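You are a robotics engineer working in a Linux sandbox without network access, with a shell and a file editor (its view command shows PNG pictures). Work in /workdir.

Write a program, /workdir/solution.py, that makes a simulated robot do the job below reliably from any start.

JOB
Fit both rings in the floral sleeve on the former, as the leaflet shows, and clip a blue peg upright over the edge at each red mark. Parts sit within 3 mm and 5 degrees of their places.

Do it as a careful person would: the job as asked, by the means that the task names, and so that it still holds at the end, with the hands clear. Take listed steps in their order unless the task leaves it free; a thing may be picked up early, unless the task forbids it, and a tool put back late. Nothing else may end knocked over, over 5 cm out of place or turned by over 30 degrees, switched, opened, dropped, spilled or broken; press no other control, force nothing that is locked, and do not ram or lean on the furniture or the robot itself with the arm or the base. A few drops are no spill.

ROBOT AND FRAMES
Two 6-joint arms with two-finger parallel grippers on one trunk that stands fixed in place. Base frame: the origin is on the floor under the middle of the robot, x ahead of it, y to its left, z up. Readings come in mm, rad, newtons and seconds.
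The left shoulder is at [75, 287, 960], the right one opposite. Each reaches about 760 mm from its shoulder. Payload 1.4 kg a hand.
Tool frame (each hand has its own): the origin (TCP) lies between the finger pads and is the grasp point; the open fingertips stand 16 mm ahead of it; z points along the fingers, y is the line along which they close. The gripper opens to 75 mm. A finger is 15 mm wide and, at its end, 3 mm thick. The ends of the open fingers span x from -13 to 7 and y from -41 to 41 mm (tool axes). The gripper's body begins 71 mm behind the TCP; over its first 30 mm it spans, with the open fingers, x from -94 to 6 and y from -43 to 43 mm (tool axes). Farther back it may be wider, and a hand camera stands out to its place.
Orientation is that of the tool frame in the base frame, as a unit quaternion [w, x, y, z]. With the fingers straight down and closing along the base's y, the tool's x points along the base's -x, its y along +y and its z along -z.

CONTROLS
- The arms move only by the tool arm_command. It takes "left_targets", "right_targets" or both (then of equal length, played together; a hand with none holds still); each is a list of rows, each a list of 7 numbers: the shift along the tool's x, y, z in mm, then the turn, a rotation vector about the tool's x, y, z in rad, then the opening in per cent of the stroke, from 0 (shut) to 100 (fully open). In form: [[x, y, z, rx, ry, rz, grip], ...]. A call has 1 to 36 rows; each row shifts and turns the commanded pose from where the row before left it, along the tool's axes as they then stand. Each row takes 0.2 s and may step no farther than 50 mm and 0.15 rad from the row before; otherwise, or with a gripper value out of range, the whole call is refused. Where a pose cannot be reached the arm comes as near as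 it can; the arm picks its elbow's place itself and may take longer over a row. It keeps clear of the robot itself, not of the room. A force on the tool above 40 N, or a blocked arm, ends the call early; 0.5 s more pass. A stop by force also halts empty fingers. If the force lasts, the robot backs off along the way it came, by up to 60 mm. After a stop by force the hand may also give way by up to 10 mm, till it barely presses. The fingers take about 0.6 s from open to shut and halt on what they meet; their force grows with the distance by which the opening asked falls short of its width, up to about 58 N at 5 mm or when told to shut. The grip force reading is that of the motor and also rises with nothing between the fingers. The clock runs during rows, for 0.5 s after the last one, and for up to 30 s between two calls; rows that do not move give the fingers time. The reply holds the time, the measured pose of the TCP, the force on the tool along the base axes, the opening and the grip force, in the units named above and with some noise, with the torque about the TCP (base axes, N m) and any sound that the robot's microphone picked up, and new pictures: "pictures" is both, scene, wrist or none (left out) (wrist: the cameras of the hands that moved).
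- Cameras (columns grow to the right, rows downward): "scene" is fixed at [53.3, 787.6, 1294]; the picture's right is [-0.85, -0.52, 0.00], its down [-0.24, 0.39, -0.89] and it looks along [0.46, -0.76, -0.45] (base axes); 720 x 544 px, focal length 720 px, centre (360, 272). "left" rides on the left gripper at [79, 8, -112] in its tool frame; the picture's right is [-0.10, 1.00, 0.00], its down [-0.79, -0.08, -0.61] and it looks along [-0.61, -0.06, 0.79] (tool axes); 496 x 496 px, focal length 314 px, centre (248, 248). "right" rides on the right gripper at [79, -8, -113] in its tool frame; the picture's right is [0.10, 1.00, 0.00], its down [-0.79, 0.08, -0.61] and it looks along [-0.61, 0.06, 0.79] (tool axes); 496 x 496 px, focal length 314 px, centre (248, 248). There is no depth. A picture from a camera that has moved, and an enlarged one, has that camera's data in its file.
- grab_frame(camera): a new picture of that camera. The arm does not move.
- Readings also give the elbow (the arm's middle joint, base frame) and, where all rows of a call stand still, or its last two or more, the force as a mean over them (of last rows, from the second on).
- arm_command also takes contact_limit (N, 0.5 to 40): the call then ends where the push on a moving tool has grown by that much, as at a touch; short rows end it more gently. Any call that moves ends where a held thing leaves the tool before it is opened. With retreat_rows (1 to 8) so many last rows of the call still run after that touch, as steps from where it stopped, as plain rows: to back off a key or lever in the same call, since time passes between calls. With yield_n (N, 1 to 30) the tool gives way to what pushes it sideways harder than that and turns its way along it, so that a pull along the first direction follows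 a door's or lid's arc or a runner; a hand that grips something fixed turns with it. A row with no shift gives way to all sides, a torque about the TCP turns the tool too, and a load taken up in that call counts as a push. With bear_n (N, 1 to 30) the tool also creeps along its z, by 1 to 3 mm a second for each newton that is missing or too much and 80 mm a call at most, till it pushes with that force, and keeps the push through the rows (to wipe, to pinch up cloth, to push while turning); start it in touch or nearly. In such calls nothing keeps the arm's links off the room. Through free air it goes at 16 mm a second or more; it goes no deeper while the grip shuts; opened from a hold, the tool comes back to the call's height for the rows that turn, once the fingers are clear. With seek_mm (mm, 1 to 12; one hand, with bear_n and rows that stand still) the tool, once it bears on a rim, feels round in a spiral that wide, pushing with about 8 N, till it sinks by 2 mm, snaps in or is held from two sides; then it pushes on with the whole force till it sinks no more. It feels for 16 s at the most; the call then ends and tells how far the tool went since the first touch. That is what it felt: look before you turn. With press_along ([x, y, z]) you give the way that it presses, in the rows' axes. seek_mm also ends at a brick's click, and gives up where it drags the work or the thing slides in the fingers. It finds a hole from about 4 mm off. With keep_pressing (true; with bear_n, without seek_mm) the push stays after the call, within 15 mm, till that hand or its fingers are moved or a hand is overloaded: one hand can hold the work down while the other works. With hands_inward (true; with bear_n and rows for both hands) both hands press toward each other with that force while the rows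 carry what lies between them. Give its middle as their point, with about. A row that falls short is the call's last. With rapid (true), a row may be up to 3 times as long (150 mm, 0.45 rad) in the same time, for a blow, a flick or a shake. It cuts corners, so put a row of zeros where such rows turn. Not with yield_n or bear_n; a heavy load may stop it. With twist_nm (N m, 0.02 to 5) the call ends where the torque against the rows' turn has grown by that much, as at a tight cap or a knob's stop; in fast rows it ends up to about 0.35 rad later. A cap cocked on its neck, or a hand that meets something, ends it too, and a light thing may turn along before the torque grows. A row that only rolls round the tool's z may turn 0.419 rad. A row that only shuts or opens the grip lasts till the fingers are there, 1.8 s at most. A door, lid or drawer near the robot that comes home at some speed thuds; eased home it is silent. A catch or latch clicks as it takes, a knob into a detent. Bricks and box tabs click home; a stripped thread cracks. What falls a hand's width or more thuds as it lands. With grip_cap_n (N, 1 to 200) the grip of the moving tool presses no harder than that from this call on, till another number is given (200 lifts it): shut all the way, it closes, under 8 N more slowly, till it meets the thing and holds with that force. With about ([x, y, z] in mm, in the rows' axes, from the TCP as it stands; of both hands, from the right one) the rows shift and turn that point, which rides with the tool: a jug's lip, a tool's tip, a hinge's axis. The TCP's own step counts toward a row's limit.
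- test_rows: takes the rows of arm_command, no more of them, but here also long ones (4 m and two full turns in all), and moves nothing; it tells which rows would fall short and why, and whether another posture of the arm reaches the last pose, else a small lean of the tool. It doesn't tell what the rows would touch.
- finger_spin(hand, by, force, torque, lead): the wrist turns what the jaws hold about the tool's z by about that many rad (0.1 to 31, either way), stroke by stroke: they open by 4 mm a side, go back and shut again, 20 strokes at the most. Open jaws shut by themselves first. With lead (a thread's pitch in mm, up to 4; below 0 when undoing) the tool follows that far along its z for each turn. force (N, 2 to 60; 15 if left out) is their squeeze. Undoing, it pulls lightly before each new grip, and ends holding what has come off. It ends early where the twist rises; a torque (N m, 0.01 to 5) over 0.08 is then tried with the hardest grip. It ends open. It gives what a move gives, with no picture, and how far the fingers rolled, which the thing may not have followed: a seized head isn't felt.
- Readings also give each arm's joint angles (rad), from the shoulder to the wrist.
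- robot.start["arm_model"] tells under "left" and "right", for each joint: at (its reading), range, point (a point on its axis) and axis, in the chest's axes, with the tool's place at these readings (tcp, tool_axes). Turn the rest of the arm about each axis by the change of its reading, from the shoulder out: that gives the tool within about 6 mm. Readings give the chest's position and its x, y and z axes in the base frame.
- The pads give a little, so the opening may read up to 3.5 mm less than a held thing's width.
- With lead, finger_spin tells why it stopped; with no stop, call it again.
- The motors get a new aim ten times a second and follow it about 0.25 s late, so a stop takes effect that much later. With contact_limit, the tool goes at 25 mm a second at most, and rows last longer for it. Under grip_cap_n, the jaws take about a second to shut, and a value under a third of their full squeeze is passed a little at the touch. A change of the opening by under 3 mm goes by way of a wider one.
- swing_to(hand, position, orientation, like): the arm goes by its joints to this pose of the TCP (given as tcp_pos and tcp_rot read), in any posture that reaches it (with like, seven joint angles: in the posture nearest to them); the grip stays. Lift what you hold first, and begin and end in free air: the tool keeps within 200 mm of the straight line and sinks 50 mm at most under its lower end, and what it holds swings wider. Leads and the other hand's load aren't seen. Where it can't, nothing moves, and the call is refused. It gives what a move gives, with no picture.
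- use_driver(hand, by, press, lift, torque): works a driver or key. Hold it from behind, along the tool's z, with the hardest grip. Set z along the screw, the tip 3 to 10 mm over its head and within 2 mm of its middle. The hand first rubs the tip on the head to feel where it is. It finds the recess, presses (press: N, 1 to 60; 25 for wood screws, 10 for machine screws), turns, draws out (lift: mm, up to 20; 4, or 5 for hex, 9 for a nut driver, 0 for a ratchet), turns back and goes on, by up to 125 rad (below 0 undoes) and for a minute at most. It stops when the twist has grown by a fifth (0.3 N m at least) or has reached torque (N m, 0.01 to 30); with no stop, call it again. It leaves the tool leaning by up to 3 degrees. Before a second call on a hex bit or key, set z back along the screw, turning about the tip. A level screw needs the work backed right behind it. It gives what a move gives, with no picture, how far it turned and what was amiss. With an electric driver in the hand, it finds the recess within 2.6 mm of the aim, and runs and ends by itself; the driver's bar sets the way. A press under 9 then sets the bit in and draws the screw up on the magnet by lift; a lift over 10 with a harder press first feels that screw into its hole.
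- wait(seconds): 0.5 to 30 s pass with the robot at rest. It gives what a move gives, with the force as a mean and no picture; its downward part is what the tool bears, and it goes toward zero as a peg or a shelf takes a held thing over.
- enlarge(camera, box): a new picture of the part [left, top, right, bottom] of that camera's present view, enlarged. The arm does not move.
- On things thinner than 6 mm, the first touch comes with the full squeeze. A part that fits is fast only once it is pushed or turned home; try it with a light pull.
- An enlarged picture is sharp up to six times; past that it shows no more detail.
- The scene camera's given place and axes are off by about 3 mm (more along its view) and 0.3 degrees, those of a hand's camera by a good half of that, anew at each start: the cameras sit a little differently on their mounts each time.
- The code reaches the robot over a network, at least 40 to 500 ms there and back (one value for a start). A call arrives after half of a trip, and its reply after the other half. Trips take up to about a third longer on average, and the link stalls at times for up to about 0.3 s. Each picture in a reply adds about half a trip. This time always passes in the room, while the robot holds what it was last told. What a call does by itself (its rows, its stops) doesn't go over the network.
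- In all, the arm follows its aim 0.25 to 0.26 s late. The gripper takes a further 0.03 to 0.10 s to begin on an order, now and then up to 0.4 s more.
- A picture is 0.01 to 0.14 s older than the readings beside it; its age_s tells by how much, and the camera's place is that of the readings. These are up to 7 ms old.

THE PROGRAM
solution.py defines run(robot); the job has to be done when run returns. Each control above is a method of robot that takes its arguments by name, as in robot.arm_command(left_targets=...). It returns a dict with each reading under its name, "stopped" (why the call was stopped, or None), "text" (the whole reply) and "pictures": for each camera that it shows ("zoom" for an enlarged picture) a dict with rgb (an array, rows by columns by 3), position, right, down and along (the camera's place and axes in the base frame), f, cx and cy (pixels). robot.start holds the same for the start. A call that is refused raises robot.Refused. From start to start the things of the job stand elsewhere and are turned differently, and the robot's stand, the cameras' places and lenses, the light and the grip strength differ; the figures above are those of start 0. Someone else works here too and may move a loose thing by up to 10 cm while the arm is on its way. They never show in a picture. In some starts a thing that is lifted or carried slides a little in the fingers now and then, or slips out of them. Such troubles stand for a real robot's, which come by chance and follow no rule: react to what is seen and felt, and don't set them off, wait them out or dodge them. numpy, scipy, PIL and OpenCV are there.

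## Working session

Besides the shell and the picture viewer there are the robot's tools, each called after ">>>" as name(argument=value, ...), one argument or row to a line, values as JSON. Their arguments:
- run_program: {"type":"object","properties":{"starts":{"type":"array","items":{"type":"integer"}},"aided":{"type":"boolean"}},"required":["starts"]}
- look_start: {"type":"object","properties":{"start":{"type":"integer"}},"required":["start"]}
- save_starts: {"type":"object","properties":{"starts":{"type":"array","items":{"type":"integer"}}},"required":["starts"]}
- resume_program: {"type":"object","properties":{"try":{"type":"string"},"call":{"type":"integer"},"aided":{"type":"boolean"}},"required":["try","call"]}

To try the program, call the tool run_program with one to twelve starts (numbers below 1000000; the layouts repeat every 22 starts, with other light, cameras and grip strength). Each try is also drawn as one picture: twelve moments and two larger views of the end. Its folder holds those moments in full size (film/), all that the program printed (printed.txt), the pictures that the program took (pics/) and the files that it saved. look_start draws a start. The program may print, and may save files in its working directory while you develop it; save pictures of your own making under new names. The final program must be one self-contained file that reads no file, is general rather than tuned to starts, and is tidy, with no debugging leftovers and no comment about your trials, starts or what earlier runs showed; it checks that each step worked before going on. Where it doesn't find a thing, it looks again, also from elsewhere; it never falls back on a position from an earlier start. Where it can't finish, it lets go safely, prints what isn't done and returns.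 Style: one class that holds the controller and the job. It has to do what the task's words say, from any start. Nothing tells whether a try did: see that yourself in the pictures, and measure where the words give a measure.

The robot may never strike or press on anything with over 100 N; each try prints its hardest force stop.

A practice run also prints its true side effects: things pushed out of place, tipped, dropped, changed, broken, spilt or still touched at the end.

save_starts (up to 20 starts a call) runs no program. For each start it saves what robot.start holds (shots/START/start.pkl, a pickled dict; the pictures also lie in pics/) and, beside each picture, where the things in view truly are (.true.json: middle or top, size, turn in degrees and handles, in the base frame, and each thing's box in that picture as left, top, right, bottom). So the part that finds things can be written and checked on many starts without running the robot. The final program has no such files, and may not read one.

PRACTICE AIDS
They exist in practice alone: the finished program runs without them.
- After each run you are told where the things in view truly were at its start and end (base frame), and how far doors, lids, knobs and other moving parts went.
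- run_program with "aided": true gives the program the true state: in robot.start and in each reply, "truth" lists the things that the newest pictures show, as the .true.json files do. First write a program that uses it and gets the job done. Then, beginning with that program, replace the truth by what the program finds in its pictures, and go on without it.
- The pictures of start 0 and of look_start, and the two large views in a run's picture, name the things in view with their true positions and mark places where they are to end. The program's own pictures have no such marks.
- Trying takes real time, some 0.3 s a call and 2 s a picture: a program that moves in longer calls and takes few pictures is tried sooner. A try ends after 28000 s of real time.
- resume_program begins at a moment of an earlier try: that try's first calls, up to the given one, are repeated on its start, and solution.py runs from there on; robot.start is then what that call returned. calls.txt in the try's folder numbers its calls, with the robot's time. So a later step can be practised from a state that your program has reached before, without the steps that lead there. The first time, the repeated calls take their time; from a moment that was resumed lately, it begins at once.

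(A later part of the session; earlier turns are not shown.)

```bash
cd /workdir && cat job.py
```

```text
    # ------------------------------------------------------------ finding things

    def furnish(self):
        """The kit as it is laid out on its board."""
        flat = doubt([0.3, 0.3, 0], [0, 0, 0.2])
        self.world = {'board': thing(board_solids(), np.eye(4)),
                      'former': thing(former_solids(), np.eye(4), doubt([0.5, 0.5, 0], [0, 0, 1]), flat),
                      'plain': thing(ring_solids(False), pose(PLAIN_REST), doubt([1, 1, 0], 0), flat),
                      'spoked': thing(ring_solids(True), pose(SPOKED_REST), doubt([1, 1, 0], [0, 0, 1]), flat)}
        self.world.update({slot: thing(peg_solids(PEG_ON_RAIL), racked_peg(slot)) for slot in range(9)})

    def board_from(self, hand, view):
        """Looks for the board in a picture, beginning at its row of blue pegs."""
        arm = self.arms[hand]
        eye = forward(arm.chain, arm.q)[0] @ arm.mount
        rack = np.mean(PEG_SLOTS, 0)
        for pixels in blue_patches(view):
            points = cast(view, eye, pixels, BOARD_HEIGHT + rack[2])
            along = np.linalg.eigh(np.cov(points[:, :2].T))[1][:, 1]
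            ends = np.percentile(points[:, :2] @ along, [1, 99])
            if not 150 < ends[1] - ends[0] < 450:
                continue
            middle = points.mean(0) + np.r_[along, 0] * (ends.mean() - points.mean(0)[:2] @ along)
            facing = wrap(bearing(along) + np.pi / 2, np.pi)
            for yaw in facing + np.array([0, -7, 7, 180]) * DEG:
                place = inv(pose(middle, yaw=yaw) @ pose(-rack)) @ eye
                lever = carry(place[:3, 3] - rack)
                camera = Rec(pose=place, doubt=lever @ doubt(12, 3) @ lever.T, screens=self.camera(hand).screens)
                result = fit(view, camera, list(self.world.values()))
                self.debug_look(hand, view, result)
                if found(result.things[0], 0.72, 200) and found(result.things[1], 0.8, 150):
                    yaw = yaw_of(eye @ inv(result.camera.pose))
                    self.board = pose(eye[:3, 3], yaw=yaw) @ pose(-result.camera.pose[:3, 3])
                    self.learn(hand, result.camera.pose @ inv(arm.mount), result.camera.pose[:3, 3], result.camera.doubt)
                    return True
        return False

    def register(self, hand):
        """Ties the second arm's readings to the board; its first picture may lie far from where it is expected."""
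        arm = self.arms[hand]
        for aside, distance in ((0, 480), (-15, 420), (15, 520)):
            self.go(hand, self.vantage(hand, np.array([-40, 0, 40.0]), aside * DEG, distance))
            view, camera = self.snap(hand), self.camera(hand)
            for pan, nod in sorted(product((0, -6, 6), (0, -6, 6)), key=np.linalg.norm):
                seed = moved(camera, camera.pose @ pose(axes=turn(np.array([nod, pan, 0]) * DEG)))
                result = self.match(hand, view, seed, self.world)
                self.debug_look(hand, view, result)
                if found(result.things['board'], 0.72, 150) and found(result.things['former'], 0.8, 120):
                    self.learn(hand, result.camera.pose @ inv(arm.mount), result.camera.pose[:3, 3], result.camera.doubt)
                    return view
        raise Trouble(f'the {hand} camera does not find the board')

    def survey(self):
        """Finds the board, and ties both arms to it."""
        def scan(hand, y, heading):
            place = pose([330, y, BOARD_HEIGHT + 280], tool_axes(heading * DEG, 15 * DEG))
            self.swing(hand, inverse(self.arms[hand].chain, place)[0])
            return self.snap(hand)

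        self.furnish()
        for arm in self.arms.values():
            arm.sightings.clear()
        calibrated = self.calibrate_camera('left', scan('left', 330, 0))
        for y, heading in ((-300, 10), (-340, 25), (-380, -5), (-200, 25), (-200, -15)):
            view = scan('right', y, heading)
            self.calibrate_camera('right', view)
            if self.board_from('right', view):
                break
        else:
            raise Trouble('the board is not found')
        view = self.register('left')
        if not calibrated:
            self.calibrate_camera('left', view)
        self.world['sleeve'] = thing(sleeve_solids(), pose(SLEEVE_REST), doubt([3, 3, 0], 0), doubt([0.3, 0.3, 0], 0))

    def sweep(self, hand, name, sight, radius):
        """Searches a picture for a thing that is not where it was: on the former, and on the board within that radius."""
        item = self.world[name]
        grid = np.array(list(product(np.arange(-radius, radius + 1, 45.0), repeat=2)))
        height, unsure = (0, doubt([18, 18, 0], 0)) if name == 'sleeve' else (9, doubt([18, 18, 6], [4, 4, 0]))
        places = [(Z * HOME[name], doubt(4, [4, 4, 0]))]
        for x, y in grid[np.argsort(np.linalg.norm(grid, axis=1))]:
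            place = item.pose[:3, 3] * [1, 1, 0] + [x, y, height]
            if np.hypot(x, y) < radius + 15 and np.hypot(*place[:2]) > 90:
                places.append((place, unsure))
        best = None
        for place, unsure in places:
            for yaw in np.array([0, 40, 80] if name == 'spoked' else [0]) * DEG:
                seed = moved(item, pose(place, yaw=yaw_of(item.pose) + yaw), unsure + doubt(0, [0, 0, 10 * (name == 'spoked')]))
                trial = self.match(hand, sight.view, sight.camera, {name: seed})
                if found(trial.things[name], 0.7, 100) and (best is None or trial.score > best.score):
                    best = trial
            if best and best.things[name].share > 0.93:
                break
        if best:
            self.debug_look(hand, sight.view, best)
            self.debug('FOUND', name, best.things[name].pose[:3, 3], lean_of(best.things[name].pose) / DEG)
            self.world[name] = best.things[name]
        return best is not None

    def locate(self, hand, name):
        """Looks at a loose thing, and for it if it has been moved."""
        for aside, distance, radius in ((0, 400, 135), (20, 470, 180), (-20, 520, 270)):
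            target = self.world[name].pose[:3, 3] * [1, 1, 0] + Z * 40
            self.travel(hand, self.vantage(hand, target, aside * DEG, distance, 45 * DEG))
            sight = self.look(hand)
            if sight.good and (found(self.world[name], 0.8, 100) or self.sweep(hand, name, sight, radius)):
                return
        raise Trouble(f'the {NAMES[name]} is not found')

    # ------------------------------------------------------------ picking up and setting down

    def descend(self, hand, goal, within, axes):
        """Comes straight down to just over the goal, and eases the finger tips onto it."""
        self.rise(hand, goal[2, 3] - self.tool(hand)[2, 3] + 2, pace=6)
        self.settle(hand, goal, within, CORNER, axes)

    def grip(self, hand, name, low, high):
        """Shuts the fingers, and checks that they have met something of that width."""
        self.set_grip(hand, 0, grip_cap_n=200)
        self.debug('grip', self.width(hand), self.readings[hand + '_finger_force'])
        if not low < self.width(hand) < high:
            raise Trouble(f'the fingers missed the {NAMES.get(name, "peg")}')

    def hold(self, hand, name, load, slack, slide):
        """Records what the hand now holds (given in the tool's frame), how far it may slide, and where it came from."""
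        arm = self.arms[hand]
        del self.world[name]
        lever = carry(load.pose[:3, 3] - CORNER)
        arm.held, arm.load, load.slack, load.slide = name, load, slack, lever @ slide @ lever.T
        arm.origin, arm.held_width = self.tool(hand), self.width(hand)
        self.unsure_hold(hand, 1.2, 2.5)

    def unsure_hold(self, hand, shift, turn_deg):
        """Allows for the held thing having slid or turned between the finger tips."""
        load = self.arms[hand].load
        lever = carry(load.pose[:3, 3] - CORNER)
        load.doubt = lever @ doubt(shift, turn_deg) @ lever.T

    def take(self, hand, name, grasp, opening, widths):
        """Comes down on a thing from above, looks whether all is still in its place, and shuts the fingers on it."""
        self.arms[hand].grip = 100 * opening / STROKE
        before = self.world[name].pose
        self.travel(hand, raised(grasp, 55))
        for height in (22, 0):
            self.look(hand)
            item = self.world[name]
            if not found(item, 0.62) or np.linalg.norm(item.pose[:3, 3] - before[:3, 3]) > 8:
                raise Trouble(f'the {NAMES[name]} has moved')
            if 'sleeve' in self.world and self.world['sleeve'].seen > 60 and not found(self.world['sleeve'], 0.4):
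                raise Trouble('the sleeve has moved')
            goal = pose(item.pose[:3, 3] - before[:3, 3]) @ grasp
            if height:
                self.go(hand, raised(goal, height), pace=20)
        axes = tool_axes(bearing(goal[:3, 1]) - np.pi / 2, 0)
        self.settle(hand, raised(goal, 18), spread([2, 1.5, 6], 2), CORNER, axes)
        self.descend(hand, goal, spread([2, 1.5, 1.2], 1.5), axes)
        self.grip(hand, name, *widths)
        tool = self.tool(hand)
        sideways = ((apply(tool, CORNER) - apply(goal, CORNER)) @ tool[:3, 1]) * tool[:3, 1]
        self.hold(hand, name, reframed(moved(item, pose(sideways) @ item.pose), inv(tool)), doubt(0.3, 0.3), doubt(3.5, 6))

    def let_go(self, hand, opening, **options):
        arm = self.arms[hand]
        self.world[arm.held], arm.held, arm.load = self.carried(hand), None, None
        self.set_grip(hand, opening, **options)

    def watch(self, hand, point, size, own=True):
        """Looks at what the hand holds with the other hand's camera, and with its own where asked or needed."""
        seen = False
        for eye in (hand, other(hand)) if own else (other(hand), hand):
            if eye != hand or not seen:
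                self.look(eye, *((None, None) if eye == hand else (point, size)))
                seen |= found(self.arms[hand].load, 0.55, 15)
        if not seen:
            raise Trouble(f'the {NAMES.get(self.arms[hand].held, "peg")} is not seen in the fingers')

    def carrying_tilt(self, hand, radius, height, depth):
        """The least tilt of a pinch on a round edge that can be brought to that height on the former, and its heading."""
        headings = bearing(-self.shoulder(hand)) - np.array([35, 30, 25, 20]) * DEG
        body, former = hand_body(9, self.arms[hand].mount), self.world['former']
        body, posts = thing(body, np.eye(4)), thing(former.solids[2:], former.pose)
        for tilt, heading in product(np.arange(30, 80, 2) * DEG, headings):
            tool = rim_pinch(radius, height, depth, heading, tilt)
            if self.reach(hand, tool) > 22 and gap(moved(body, tool), posts) > 7:
                return tilt, heading
        return 80 * DEG, headings[0]

    def rim_grasp(self, hand, name, radius, height, depth, tilts):
        """A pinch on a round thing's edge that is within reach and clear of its neighbours."""
        place = self.world[name].pose
        toward = bearing(place[:3, 3] - self.shoulder(hand)) - yaw_of(place)
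        best = None
        for tilt in np.arange(min(tilts), tilts[1] + 1e-3, 3 * DEG):
            for aside in np.array([-12, -24, 0, -36, 12, -48, -60, -72]) * DEG:
                grasp = place @ rim_pinch(radius, height, depth, toward + aside, tilt)
                sunk = max(-apply(grasp, CORNER)[2], 0)
                grasp = raised(grasp, sunk)
                if self.reach(hand, grasp, raised(grasp, 55)) > 9:
                    room = min(self.clearance(hand, raised(grasp, 2 * (sunk > 0)), 22, name), 6)
                    if best is None or room > best[0] + 0.5:
                        best = room, grasp
            if best and best[0] >= 6:
                break
        if best is None or best[0] < 0.5:
            raise Trouble(f'the {NAMES[name]} cannot be reached')
        self.debug('plan', name, np.array(tilts) / DEG, best[0], np.arccos(-best[1][2, 2]) / DEG)
        return best[1]

    def line_up(self, hand, goal, within, point, size):
        """Watches the held ring or sleeve and corrects the hand, till it stands at the pose that goal gives."""
        arm = self.arms[hand]
        for attempt in range(7):
            self.settle(hand, goal(), 0.75 * within, arm.load.pose[:3, 3])
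            self.watch(hand, point, size, own=attempt % 3 == 0)
            error = offset(goal() @ arm.load.pose, self.carried(hand).pose)
            self.debug('lower', error[:3], error[3:] / DEG)
            if (np.abs(error) < within * (1 + attempt / 8)).all():
                return
        raise Trouble(f'the {NAMES[arm.held]} does not line up')

    def lower_round(self, hand, heading, height):
        """Carries the held ring or sleeve over the former's posts and down round them, nearly to that height.

        Returns the function that gives the tool's pose for a height of the part.
        """
        arm = self.arms[hand]

        def stage(z):
            load, middle = self.carried(hand).pose, self.world['former'].pose[:3, 3] + Z * z
            tool = pose(middle, turn(np.cross(load[:3, 2], Z)) @ load[:3, :3]) @ inv(arm.load.pose)
            tool = about(middle, Z * wrap(heading + np.pi / 2 - bearing(tool[:3, 1]))) @ tool
            return self.leaned(hand, tool, middle, np.interp(z - height, (0, 40), (8, 20)))

        above = POST_TOP + 35
        start = self.carried(hand).pose[:3, 3]
        self.rise(hand, 25)
        self.go(hand, self.leaned(hand, raised(self.tool(hand), above - start[2] - 25), start + Z * above), stage(above))
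        self.unsure_hold(hand, 1.5, 5)
        self.watch(hand, Z * 150, 420)
        self.go(hand, stage(above - 15), stage(100), stage(height + 12), pace=25)
        self.watch(hand, Z * 60, 260)
        return stage

    def set_down(self, hand, stage, height, within, point, size):
        """Lines the held part up at that height and lowers it home; where it lands on an edge, it is slid off it."""
        arm = self.arms[hand]
        home = HOME[arm.held]
        drawn_in = pose(1.0 * unit(self.shoulder(hand) * [1, 1, 0]))    # the hand strays outward as it sinks
        self.line_up(hand, lambda: drawn_in @ stage(height), within, point, size)
        self.rise(hand, home - 3.5 - self.carried(hand).pose[2, 3], pace=4)
        for _ in range(4):
            self.watch(hand, point, size, own=False)
            error = offset(stage(home) @ arm.load.pose, self.carried(hand).pose)
            self.debug('seated', error[:3], error[3:] / DEG)
            if np.hypot(*error[:2]) < 2.2 and error[2] > -2.2:
                return
            self.settle(hand, stage(home - 1), spread([1, 1, 2.5], [1.5, 1.5, 4]), arm.load.pose[:3, 3], tries=2)

    # ------------------------------------------------------------ the rings and the sleeve

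    def in_place(self, name, shift=2.6, lean=2.5):
        """Whether the last look found that part at its place on the former."""
        item = self.world[name]
        error = item.pose[:3, 3] + item.pose[:3, 2] * SLEEVE_HEIGHT / 2 * (name == 'sleeve')
        error = error - self.world['former'].pose[:3, 3] - Z * (HOME[name] + SLEEVE_HEIGHT / 2 * (name == 'sleeve'))
        self.debug('placed', name, error, lean_of(item.pose) / DEG, item.seen, item.share)
        return found(item, 0.55) and np.linalg.norm(error) < shift and lean_of(item.pose) < lean * DEG

    def confirm(self, hand, name, point, size):
        """Looks whether a part that was let go has come to its place."""
        for _ in range(2):
            self.look(hand, point, size)
            if self.in_place(name):
                return self.fitted.add(name)
        raise Trouble(f'the {NAMES[name]} is not in its place')

    def fit_plain_ring(self):
        """Drops the plain ring round the former's step."""
        hand = 'left'
        tilt, heading = self.carrying_tilt(hand, RING, STEP_TOP + 7, 5)
        self.travel('right', self.vantage('right', Z * 80, 28 * DEG, 420))
        self.look('right')
        if self.arms[hand].held is None:
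            self.locate(hand, 'sleeve')
            self.locate(hand, 'plain')
            if self.in_place('plain'):
                return self.fitted.add('plain')
            self.take(hand, 'plain', self.rim_grasp(hand, 'plain', RING, 0, 5, (tilt, 58 * DEG)), 22, (0.8, 4))
        stage = self.lower_round(hand, heading, STEP_TOP + 7.5)
        self.line_up(hand, lambda: stage(STEP_TOP + 7.5), spread([1, 1, 2], [0.9, 0.9, 5]), Z * 60, 260)
        self.let_go(hand, 9)
        self.world['plain'] = moved(self.world['plain'], raised(self.world['former'].pose, HOME['plain'] + 1),
                                    doubt([1, 1, 2], [1.5, 1.5, 0]))
        self.go(hand, self.leaned(hand, raised(self.tool(hand), 140), self.tool(hand)[:3, 3] + Z * 140), pace=30)
        self.confirm('right', 'plain', Z * 30, 220)

    def fit_sleeve(self):
        """Stands the sleeve on the former's ledge, round the plain ring."""
        hand = 'left'
        tilt, heading = self.carrying_tilt(hand, SLEEVE, RIM + 10, 8)
        if self.arms[hand].held is None:
            self.locate(hand, 'sleeve')
            if self.in_place('sleeve'):
                return self.fitted.add('sleeve')
            grasp = self.rim_grasp(hand, 'sleeve', SLEEVE - 0.3, SLEEVE_HEIGHT, 8, (tilt, 72 * DEG))
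            self.take(hand, 'sleeve', grasp, 16, (-1, 3))
        stage = self.lower_round(hand, heading, LEDGE + 9)
        self.set_down(hand, stage, LEDGE + 9, spread([1, 1, 2], [0.9, 0.9, 5]), Z * 70, 260)
        self.let_go(hand, 12)
        self.world['sleeve'].doubt = doubt(1, [1, 1, 0])
        self.world['sleeve'].slack = doubt([0.4, 0.4, 0.2], [0.1, 0.1, 0])
        self.rise(hand, 25)
        self.confirm('right', 'sleeve', Z * 70, 260)

    def hub_grasp(self, hand, seat):
        """A pinch on the spoked ring's hub with which it is best brought to its seat."""
        rest, facing = self.world['spoked'].pose, bearing(-self.shoulder(hand)) - yaw_of(seat)
        best, most = None, -np.inf
        for tilt, aside in product(range(26, 61, 2), (-5, 0, 5, -10)):
            hold = pinch(Z * 3.0, facing + aside * DEG, tilt * DEG)
            spare = min(self.reach(hand, raised(seat @ hold, 10)), 24)
            if spare > most + 1 and self.reach(hand, rest @ hold) > 9 and self.clearance(hand, rest @ hold, 54, 'spoked') > 2:
                best, most = rest @ hold, spare
        if best is None:
            raise Trouble('the spoked ring cannot be reached')
        self.debug('hold', np.arccos(-best[2, 2]) / DEG, most)
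        return best

    def fit_spoked_ring(self):
        """Lays the spoked ring in the sleeve's top, hub up, with its spokes in the posts' notches."""
        hand = 'right'
        arm = self.arms[hand]

        def seat(ring, z=SEAT):
            former = self.world['former'].pose
            middle = (former[:3, 3] + apply(self.world['sleeve'].pose, Z * SLEEVE_HEIGHT)) / 2
            return pose([*middle[:2], z], yaw=yaw_of(ring.pose) + wrap(yaw_of(former) - yaw_of(ring.pose), 120 * DEG))

        def stage(z):
            place = seat(self.carried(hand), z)
            return self.leaned(hand, place @ inv(arm.load.pose), place[:3, 3], np.interp(z - SEAT, (12, 45), (8, 20)))

        self.world.pop('plain', None)
        self.travel('left', self.vantage('left', Z * RIM, -8 * DEG, 400, 36 * DEG))
        self.look('left')
        if arm.held is None:
            self.locate(hand, 'spoked')
            self.take(hand, 'spoked', self.hub_grasp(hand, seat(self.world['spoked'])), 54, (35, 42))
        self.rise(hand, 25)
        start = self.carried(hand).pose[:3, 3]
        lift = max(SEAT + 50 - start[2], 0)
        self.go(hand, self.leaned(hand, raised(self.tool(hand), lift), start + Z * lift), stage(SEAT + 45))
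        self.unsure_hold(hand, 1.5, 3)
        self.watch(hand, Z * (RIM + 20), 260)
        self.go(hand, stage(SEAT + 20), pace=12)
        self.set_down(hand, stage, SEAT + 12, spread([0.9, 0.9, 3], 1.1), Z * RIM, 220)
        self.let_go(hand, 52)
        self.world['spoked'].doubt = doubt(1, 1)
        self.world['sleeve'].doubt = doubt([1, 1, 0.5], [0.5, 0.5, 0])
        self.rise(hand, 30)
        self.confirm('left', 'spoked', Z * RIM, 220)
        ring = self.world['spoked']
        ring.pose = ring.pose @ pose(yaw=120 * DEG * round((yaw_of(self.world['former'].pose) - yaw_of(ring.pose)) / (120 * DEG)))
```

```bash
cd /workdir && cat kit.py arm.py dev.py build.py
```

```text
from arm import *
from itertools import product

# ---------------------------------------------------------------- the kit
# The board's frame lies on its top face, in the middle of the former's nest. Lengths are in mm.

RING = 71.5                      # radius of both rings, to the middle of the wire
SLEEVE, SLEEVE_HEIGHT = 75.0, 110.0
LEDGE, STEP_TOP, POST_TOP = 22.0, 30.0, 135.2
RIM = LEDGE + SLEEVE_HEIGHT
HUB, HUB_TOP = 20.0, 12.5
MARKS = (20 + 40 * np.arange(9)) * DEG
PLAIN_REST, SLEEVE_REST, SPOKED_REST = np.array([[-105, 345, 15.5], [0, 190, 0], [-5, -240, 15.5]])
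PEG_SLOTS = [np.array([-175.2, -136.0 - 31 * k, 57.0]) for k in range(9)]
PEG_JAW, PEG_HANDLE = 40.0, 33.0               # from the pivot to either end
PEG_ON_RAIL, PEG_CLIPPED, PEG_OPEN = np.array([9.7, 11, 14.7]) * DEG    # angles between its halves
PEG_RISE = 25.0                                # from the clipped edge up to the pivot
RAIL_END = -400.0                              # the last place for a peg along the rail
POST_WIDTH = 17.5
SEAT = 130.4                                   # height of the spoked ring's wire in the notches
HOME = {'plain': LEDGE + 1.5, 'sleeve': LEDGE, 'spoked': SEAT}    # heights at which the parts lie on the former
CORNER = np.array([6.5, 0, 16.0])              # the lowest point of leaning fingers, in the tool's frame


def board_solids():
    solids = [block([-55, 0, -6], [320, 860, 12], pitch=10), block([-177.3, -260, 16], [4.2, 300, 32], pitch=8)]
    solids += [block([94, 0, 3], [10, 39.6, 6], pose(yaw=k * np.pi / 2)) for k in range(4)]
    for side in (-1, 1):
        solids += [block([x, y + 35 * side, 6.8], [159.6, 7.8, 13.6], pitch=6) for x, y, _ in (PLAIN_REST, SPOKED_REST)]
        solids.append(block([-177.8, -260 + 154 * side, 20], [19.6, 7.6, 40], pitch=3))
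    return solids


def former_solids():
    solids = [drum(0, LEDGE - 1.2, 87.9), drum(LEDGE, STEP_TOP, 69, 66.2)]
    for k in range(3):
        place = pose(yaw=k * 120 * DEG)
        solids.append(block([42, 0, 76.5], [9.4, POST_WIDTH, 93], place))
        for side in (-1, 1):
            horn = [(0, 123), (0, 128), (7.1, POST_TOP), (8.75, POST_TOP), (8.75, 123)]
            solids.append(hull(apply(place, [[x, side * y, z] for y, z in horn for x in (37.3, 46.7)]), pitch=3))
    return solids


def ring_solids(spoked):
    """A ring about the middle of its wire; the spoked one has a hub and red marks."""
    angles = np.arange(0, 360, 2.5) * DEG
    if not spoked:
        return [wire(RING * spoke(angles), spoke(angles + np.pi / 2))]
    angles = angles[np.abs(wrap(angles - MARKS[0], 40 * DEG)) > 5.5 * DEG]
    solids = [wire(RING * spoke(angles), spoke(angles + np.pi / 2)), drum(-1.5, HUB_TOP, HUB, pitch=3)]
    for side in (-1, 1):
        solids.append(paint(RING * spoke(MARKS + side * 4.3 * DEG), side * spoke(MARKS + np.pi / 2)))
    radii = np.arange(23, 69, 3.0)[:, None]
    solids += [wire(radii * way, 0 * radii + way) for way in spoke(np.arange(3) * 120 * DEG)]
    return solids


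def sleeve_solids():
    """The sleeve about the middle of its lower edge."""
    return [drum(0, SLEEVE_HEIGHT, SLEEVE - 0.2, hollow=True, pitch=3)]


def peg_solids(gape):
    """A peg about its pivot: z up along the line between its halves, x across them."""
    half = [(0.2, 5 - PEG_JAW), (3.1, 0.4 - PEG_JAW), (4.7, 0.4 - PEG_JAW), (6, 3 - PEG_JAW), (6, PEG_HANDLE),
            (4.2, PEG_HANDLE), (0.2, 0)]
    corners = np.array([[x, y, z] for x, z in half for y in (-4.5, 4.5)]) @ turn(Y * -gape / 2).T
    return [hull(corners * [side, 1, 1], BLUE, 4.0, creases=False, least=3) for side in (-1, 1)]


def racked_peg(slot):
    return pose(PEG_SLOTS[slot], turn(Y * PEG_ON_RAIL / 2))


def hand_body(width, mount):
    """The fingers, the gripper, the wrist and the camera on its stalk as solids, in the tool's frame."""
    stalk = np.array([[-44, 0, -123], apply(mount, -12.5 * Z)])[:, None] + list(product((0,), (-6, 6), (-6, 6)))
    solids = [block((-44, 0, -79), (100, 86, 44), pitch=10), block((-44, 0, -170), (76, 76, 140), pitch=15),
              block(-12.5 * Z, (25, 25, 25), mount, pitch=8), hull(stalk.reshape(-1, 3), pitch=15)]
    tip = list(product((6.5, -10), (0, 4), (16,)))
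    neck = list(product((6.5, -31), (0, 8), (-10,)))
    root = list(product((12, -66), (0, 22), (-58,))) + list(product((6,), (0, 22), (-71,)))
    for side in (-1, 1):
        for part in (tip + neck, neck + root):
            solids.append(hull((np.array(part) + Y * width / 2) * [1, side, 1], pitch=10))
    return solids


def hand_solids(width):
    """What a hand hides from a camera, in the tool's frame."""
    solids = [block([-42, 0, -82], [106, 130, 62], drawn=False), block([-44, 0, -200], [70, 70, 180], drawn=False)]
    tip = [(4.5, -1, 16.5), (-9, -1, 16.5), (4.5, 5.5, 16.5), (-9, 5.5, 16.5)]
    neck = [(6.5, -1, -10), (-31, -1, -10), (6.5, 8.5, -10), (-31, 8.5, -10)]
    root = [(13, -1, -58), (-66, -1, -58), (13, 23, -58), (-66, 23, -58)]
    for side in (-1, 1):
        for part in (tip + neck, neck + root):
            solids.append(hull([[x, side * (width / 2 + y), z] for x, y, z in part], drawn=False))
    return solids


def finger_contours(width):
    """The fingers' outline as their own camera sees it, in the tool's frame."""
    pieces = [((-9.8, 0.6, 13.4), (-22.8, 0.85, -1.6), -Y), ((-22.8, 0.85, -1.6), (-45, 1.65, -31.8), -Y),
              ((3.2, 5.1, 13.4), (5.2, 7.1, -7.6), Y), ((6.2, 7.7, -13.6), (10.2, 17, -46.6), Y),
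              ((3.2, -0.2, 14.9), (-8.8, 0.4, 14.9), Z - Y)]
    return [contour((a + Y * width / 2) * mirror, (b + Y * width / 2) * mirror, out * mirror, DARK)
            for a, b, out in pieces for mirror in ([1, 1, 1], [1, -1, 1])]


def pinch(point, heading, tilt):
    """The tool's pose with the fingers' lowest corner at the point."""
    return pose(point, tool_axes(heading, tilt)) @ pose(-CORNER)


def rim_pinch(radius, height, depth, heading, tilt):
    """A pinch across a round edge, that deep, with the edge's middle to the left of the fingers."""
    ahead = depth * (1 / np.tan(max(84 * DEG - tilt, 0.2)) - 1 / np.tan(max(tilt, 0.5))) / 2
    point = radius * spoke(heading - np.pi / 2) + ahead * spoke(heading) + Z * (height - depth)
    return pinch(point, heading, tilt)


def peg_pinch(heading, tilt):
    """A pinch on a peg's handles, so high that the fingers pass over the next peg on the rail."""
    ahead = np.interp(tilt / DEG, (40, 66), (0, 4.5))
    return pinch(Z * np.clip(34.5 - 26.5 / np.tan(tilt), 19, 23) + ahead * spoke(heading), heading, tilt)


def post_pinch(angle, tilt):
    """A pinch on the sides of the post at that bearing, with the fingers clear of the spoked ring."""
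    radius = 31 + 13 * np.cos(tilt)
    return pinch(radius * spoke(angle) + Z * (RIM - min(14, (68 - radius) / np.tan(tilt) - 5.5)), angle + np.pi, tilt)
from vis import *

JOINTS = [0, 1, 3, 4, 5, 6]


def tool_axes(heading, tilt, roll=0.0):
    """Fingers leaning by tilt from straight down toward heading, closing level when roll is zero."""
    return turn(Z * heading) @ turn(Y * (np.pi - tilt)) @ turn(Z * roll)


def make_chain(start, hand):
    model = start['arm_model'][hand]
    chest = pose(start['chest position'], Rotation.from_matrix(np.array(start['chest axes']).T).as_matrix())
    tool = pose(model['tcp'], Rotation.from_matrix(np.array(model['tool_axes']).T).as_matrix())
    chain = Rec(at=np.array(model['at'])[JOINTS], limits=np.array(model['range'])[JOINTS], tool=chest @ tool,
                points=apply(chest, np.array(model['point'])[JOINTS]),
                axes=unit(np.array(model['axis'])[JOINTS]) @ chest[:3, :3].T)
    return chain


def forward(chain, q):
    """The tool's pose and its Jacobian at these joint angles."""
    moved, points, axes = np.eye(4), [], []
    for point, axis, angle in zip(chain.points, chain.axes, q - chain.at):
        points.append(moved[:3, :3] @ point + moved[:3, 3])
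        axes.append(moved[:3, :3] @ axis)
        spin = turn(axis * angle)
        moved = moved @ pose(point - spin @ point, spin)
    tool = moved @ chain.tool
    return tool, np.r_[np.cross(axes, tool[:3, 3] - np.array(points)).T, np.transpose(axes)]


def arm_shape(chain, tool, lengths=None):
    """Joint angles, up to each joint's sign and zero, that put the tool there, and the reach to spare."""
    wrist = apply(tool, chain.wrist)
    heading = np.arctan2(*(wrist - chain.points[0])[1::-1])
    out, side = spoke(heading), spoke(heading + np.pi / 2)
    z = tool[:3, 2]
    pitch, swing = np.arctan2(z[2], z @ out), np.arcsin(np.clip(z @ side, -1, 1))
    hinge = np.cos(pitch) * Z - np.sin(pitch) * out
    roll = np.arctan2(tool[:3, 1] @ hinge, -tool[:3, 0] @ hinge)
    upper, fore, link, shoulder = chain.lengths
    x = (wrist - chain.points[0]) @ out - shoulder - link * np.cos(pitch)
    y = wrist[2] - chain.points[1][2] - link * np.sin(pitch)
    spare = upper + fore - np.hypot(x, y)
    x, y = unit(np.array([x, y])) * (upper + fore - max(spare, 3))    # the elbow is never quite straightened
    span = np.hypot(x, y)
    rise = np.arctan2(y, x) + np.arccos(np.clip((upper ** 2 + span ** 2 - fore ** 2) / (2 * upper * span), -1, 1))
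    fall = np.arctan2(y - upper * np.sin(rise), x - upper * np.cos(rise))
    return np.array([heading, rise, fall - rise, wrap(pitch - fall), swing, roll]), spare


def calibrate_chain(chain):
    p, a = chain.points, chain.axes
    wrist = p[4] + a[4] * ((p[5] - p[4]) @ a[4])
    chain.wrist = apply(inv(chain.tool), wrist)
    chain.lengths = [np.linalg.norm(v) for v in (p[2] - p[1], p[3] - p[2], wrist - p[3], (p[1] - p[0])[:2])]
    shape = arm_shape(chain, chain.tool)[0]
    chain.signs = np.sign(arm_shape(chain, forward(chain, chain.at + 0.02)[0])[0] - shape)
    chain.zero = chain.at - chain.signs * shape
    return chain


def inverse(chain, tool):
    """Joint angles for the pose, the reach to spare (mm) and the least room to a joint limit (rad)."""
    shape, spare = arm_shape(chain, tool)
    q = chain.zero + chain.signs * shape
    return q, spare, np.minimum(q - chain.limits[:, 0], chain.limits[:, 1] - q).min()
import pickle, base64, zlib, time as _time, traceback
from PIL import Image as _Image
np.set_printoptions(precision=2, suppress=True, linewidth=220)
_n=[0]
_log=open('log.txt','w',buffering=1)
def _debug(self,*a):
    print(f'[{self.robot.count} t{self.readings.get("time_s",0):.0f}]',*[round(float(x),2) if isinstance(x,(float,np.floating)) else x for x in a],file=_log)
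Job.debug=_debug
_last=[None,None]
def _debug_look(self, hand, view, result, load=None):
    if load is None or _last[0] is not view:
        _n[0]+=1; _last[0]=view; _last[1]=view.rgb.copy()
    im=_last[1]
    if result.edges is not None:
        for p,h in zip(result.edges.pixel.round().astype(int).clip(0,np.array(im.shape[1::-1])-1),result.edges.hit): im[p[1],p[0]]=((0,255,0) if load is None else (255,255,0)) if h else (255,0,255)
    _Image.fromarray(im[::-1,::-1]).save(f'L{_n[0]:03d}_{hand[0]}.jpg',quality=90,subsampling=0)
    items=result.things.items() if isinstance(result.things,dict) else zip(self.world,result.things)
    e=offset(result.camera.pose@inv(self.arms[hand].mount),self.tool(hand)) if load is None else offset(result.things['load'].pose,load.pose)
    self.debug(f'  L{_n[0]}{hand[0]} sc{result.score:.2f} {e[:3].round(1)}{(e[3:]/DEG).round(1)}',' '.join(f'{k}:{t.seen}/{t.share:.2f}' for k,t in items if t.seen and (isinstance(k,str) or t.doubt.any())))
Job.debug_look=_debug_look
Job.verbose=False
def _debug_settle(self,hand,error,change,done):
    if self.verbose: self.debug('    s',error.round(1),(change*1000).round(1),(done*1000).round(1),'sag',(self.arms[hand].sag*1000).round(0))
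Job.debug_settle=_debug_settle
Job.debug_settled=lambda self,hand,n,e: self.debug('   settled',n,e[:3].round(1),(e[3:]/DEG).round(1))
def skeleton(j,hand,q):
    ch=j.arms[hand].chain; m=np.eye(4); pts=[]
    for p,ax,an in zip(ch.points,ch.axes,q-ch.at):
        pts.append(apply(m,p)); m=m@about(p,ax*an)
    T=j.truly(hand,j.posture(hand,q)); pts=apply(inv(j.board),pts)
    wrist=apply(T,ch.wrist)
    sp=[(p,45) for p in np.linspace(pts[2],pts[3],8)]+[(p,50) for p in np.linspace(pts[3],wrist,3)]+[(p,45) for p in np.linspace(wrist,apply(T,[-44,0,-110]),4)]
    sp+=[(apply(T,c),r) for c,r in (((-44,0,-86),62),((-22,0,-40),45),((0,0,0),24),((86,0,-122),22))]
    return np.array([np.r_[p,r] for p,r in sp])
def arm_gap(j,hand,q):
    a,b=skeleton(j,hand,q),skeleton(j,other(hand),j.arms[other(hand)].q)
    return (np.linalg.norm(a[:,None,:3]-b[:,:3],axis=2)-a[:,3:]-b[:,3]).min()
Job.checks=False
def _debug_go(self,hand,qs):
    if not self.checks or len(qs)<2: return
    ch=self.arms[hand].chain
    p=np.array([inverse(ch,forward(ch,q)[0])[1:] for q in qs]).min(0)
    who=' '.join(f.name for f in traceback.extract_stack()[-5:-2])
    if p[0]<3 or p[1]<0.02: self.debug('UNREACH',hand,p.round(2),who)
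    if self.world and self.arms[hand].sightings:
        c=[self.clearance(hand,self.truly(hand,self.posture(hand,q)),max(self.width(hand),self.arms[hand].grip*0.75)) for q in qs]
        if min(c)<10: self.debug('NEAR',hand,np.round(c).astype(int).tolist(),who)
        g=min(arm_gap(self,hand,q) for q in qs)
        if g<45: self.debug('ARMS',hand,round(g),who)
Job.debug_go=_debug_go
_sends=open('sends.txt','w',buffering=1)
def _debug_send(self,hand,n):
    a=self.arms[hand]; print(self.robot.count,int(hand=='right'),n,self.readings['time_s'],*a.aim.round(5),*a.q.round(5),*self.readings[hand+'_contact_force'],*self.readings[hand+'_ft_torque'],file=_sends)
Job.debug_send=_debug_send
class Counted:
    def __init__(s,robot,count=0): s._r=robot; s.count=count; s.start=robot.start; s.Refused=robot.Refused; s.truth={}
    def __getattr__(s,n):
        f=getattr(s._r,n)
        def g(*a,**k):
            s.count+=1
            return f(*a,**k)
        return g
def save(j,tag):
    d=dict(vars(j)); r=d.pop('robot'); d['readings']={k:v for k,v in d['readings'].items() if k not in('pictures','truth')}
    for a in j.arms.values(): a.lens=Rec(f=a.lens.f,centre=a.lens.centre,size=a.lens.size); a.bodies={}
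    open(f'state_{r.count}_{tag}.pkl','wb').write(pickle.dumps((r.count,d))); j.debug('=== saved',tag)
def restore(robot,blob):
    count,d=pickle.loads(zlib.decompress(base64.b64decode(blob)))
    j=Job.__new__(Job); vars(j).update(d); j.robot=Counted(robot,count)
    for a in j.arms.values(): a.sag=getattr(a,'sag',np.zeros(6))
    return j
def begin(robot):
    return restore(robot,STATE) if STATE else Job(Counted(robot))
Job.debug_slid=lambda self,yes: yes and self.debug('SLID')
def _debug_step(self,step):
    if self.world and hasattr(self.robot,'_r'): save(self,f'before_{step[0].__name__}')
    self.debug('#####',step[0].__name__,*step[1:])
Job.debug_step=_debug_step
Job.debug_wide=lambda self,yes: yes and self.debug('WIDE')
def _truth(j,t):
    t=t.get('things',[]) if isinstance(t,dict) else t
    d={x['name']:x for x in t}
    if 'spoked ring' not in d or d['spoked ring']['centre'][2]<880: return
    c=np.array(d['spoked ring']['centre']); yaw=d['spoked ring']['yaw']
    f=yaw_of(j.world['spoked'].pose) if 'spoked' in j.world else 0
    pegs=sorted((int(round((wrap(bearing(np.array(x['centre'])-c)-f)/DEG-20)/40))%9,x['centre'][2]-905.5) for x in t if x['name']=='blue peg' and x['centre'][2]>880)
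    j.debug('TRUE sleeve',d.get('floral sleeve',{}).get('centre'),'ring',c,' '.join(f'{k}:{z:+.1f}' for k,z in pegs))
_note=Job.note
def _note2(self,reply):
    if reply.get('truth') and reply.get('pictures') and self.world: _truth(self,reply['truth'])
    return _note(self,reply)
Job.note=_note2
import sys,re,base64,zlib
# usage: build.py main.py [state.pkl|-] [out]
files=['vis.py','arm.py','kit.py','core.py','job.py','pegs.py','dev.py',sys.argv[1]]
parts=[open(f).read() for f in files]
out=parts[0]
for f,p in zip(files[1:],parts[1:]):
    p=re.sub(r'^from (vis|arm|kit|core|job) import \*\n','',p,flags=re.M)
    out+=p if f in('job.py','pegs.py') else '\n\n'+p.lstrip('\n')
out+='\nSTATE=%r\n'%(base64.b64encode(zlib.compress(open(sys.argv[2],'rb').read())).decode() if len(sys.argv)>2 and sys.argv[2]!='-' else '')
open(sys.argv[3] if len(sys.argv)>3 else 'solution.py','w').write(out)
```

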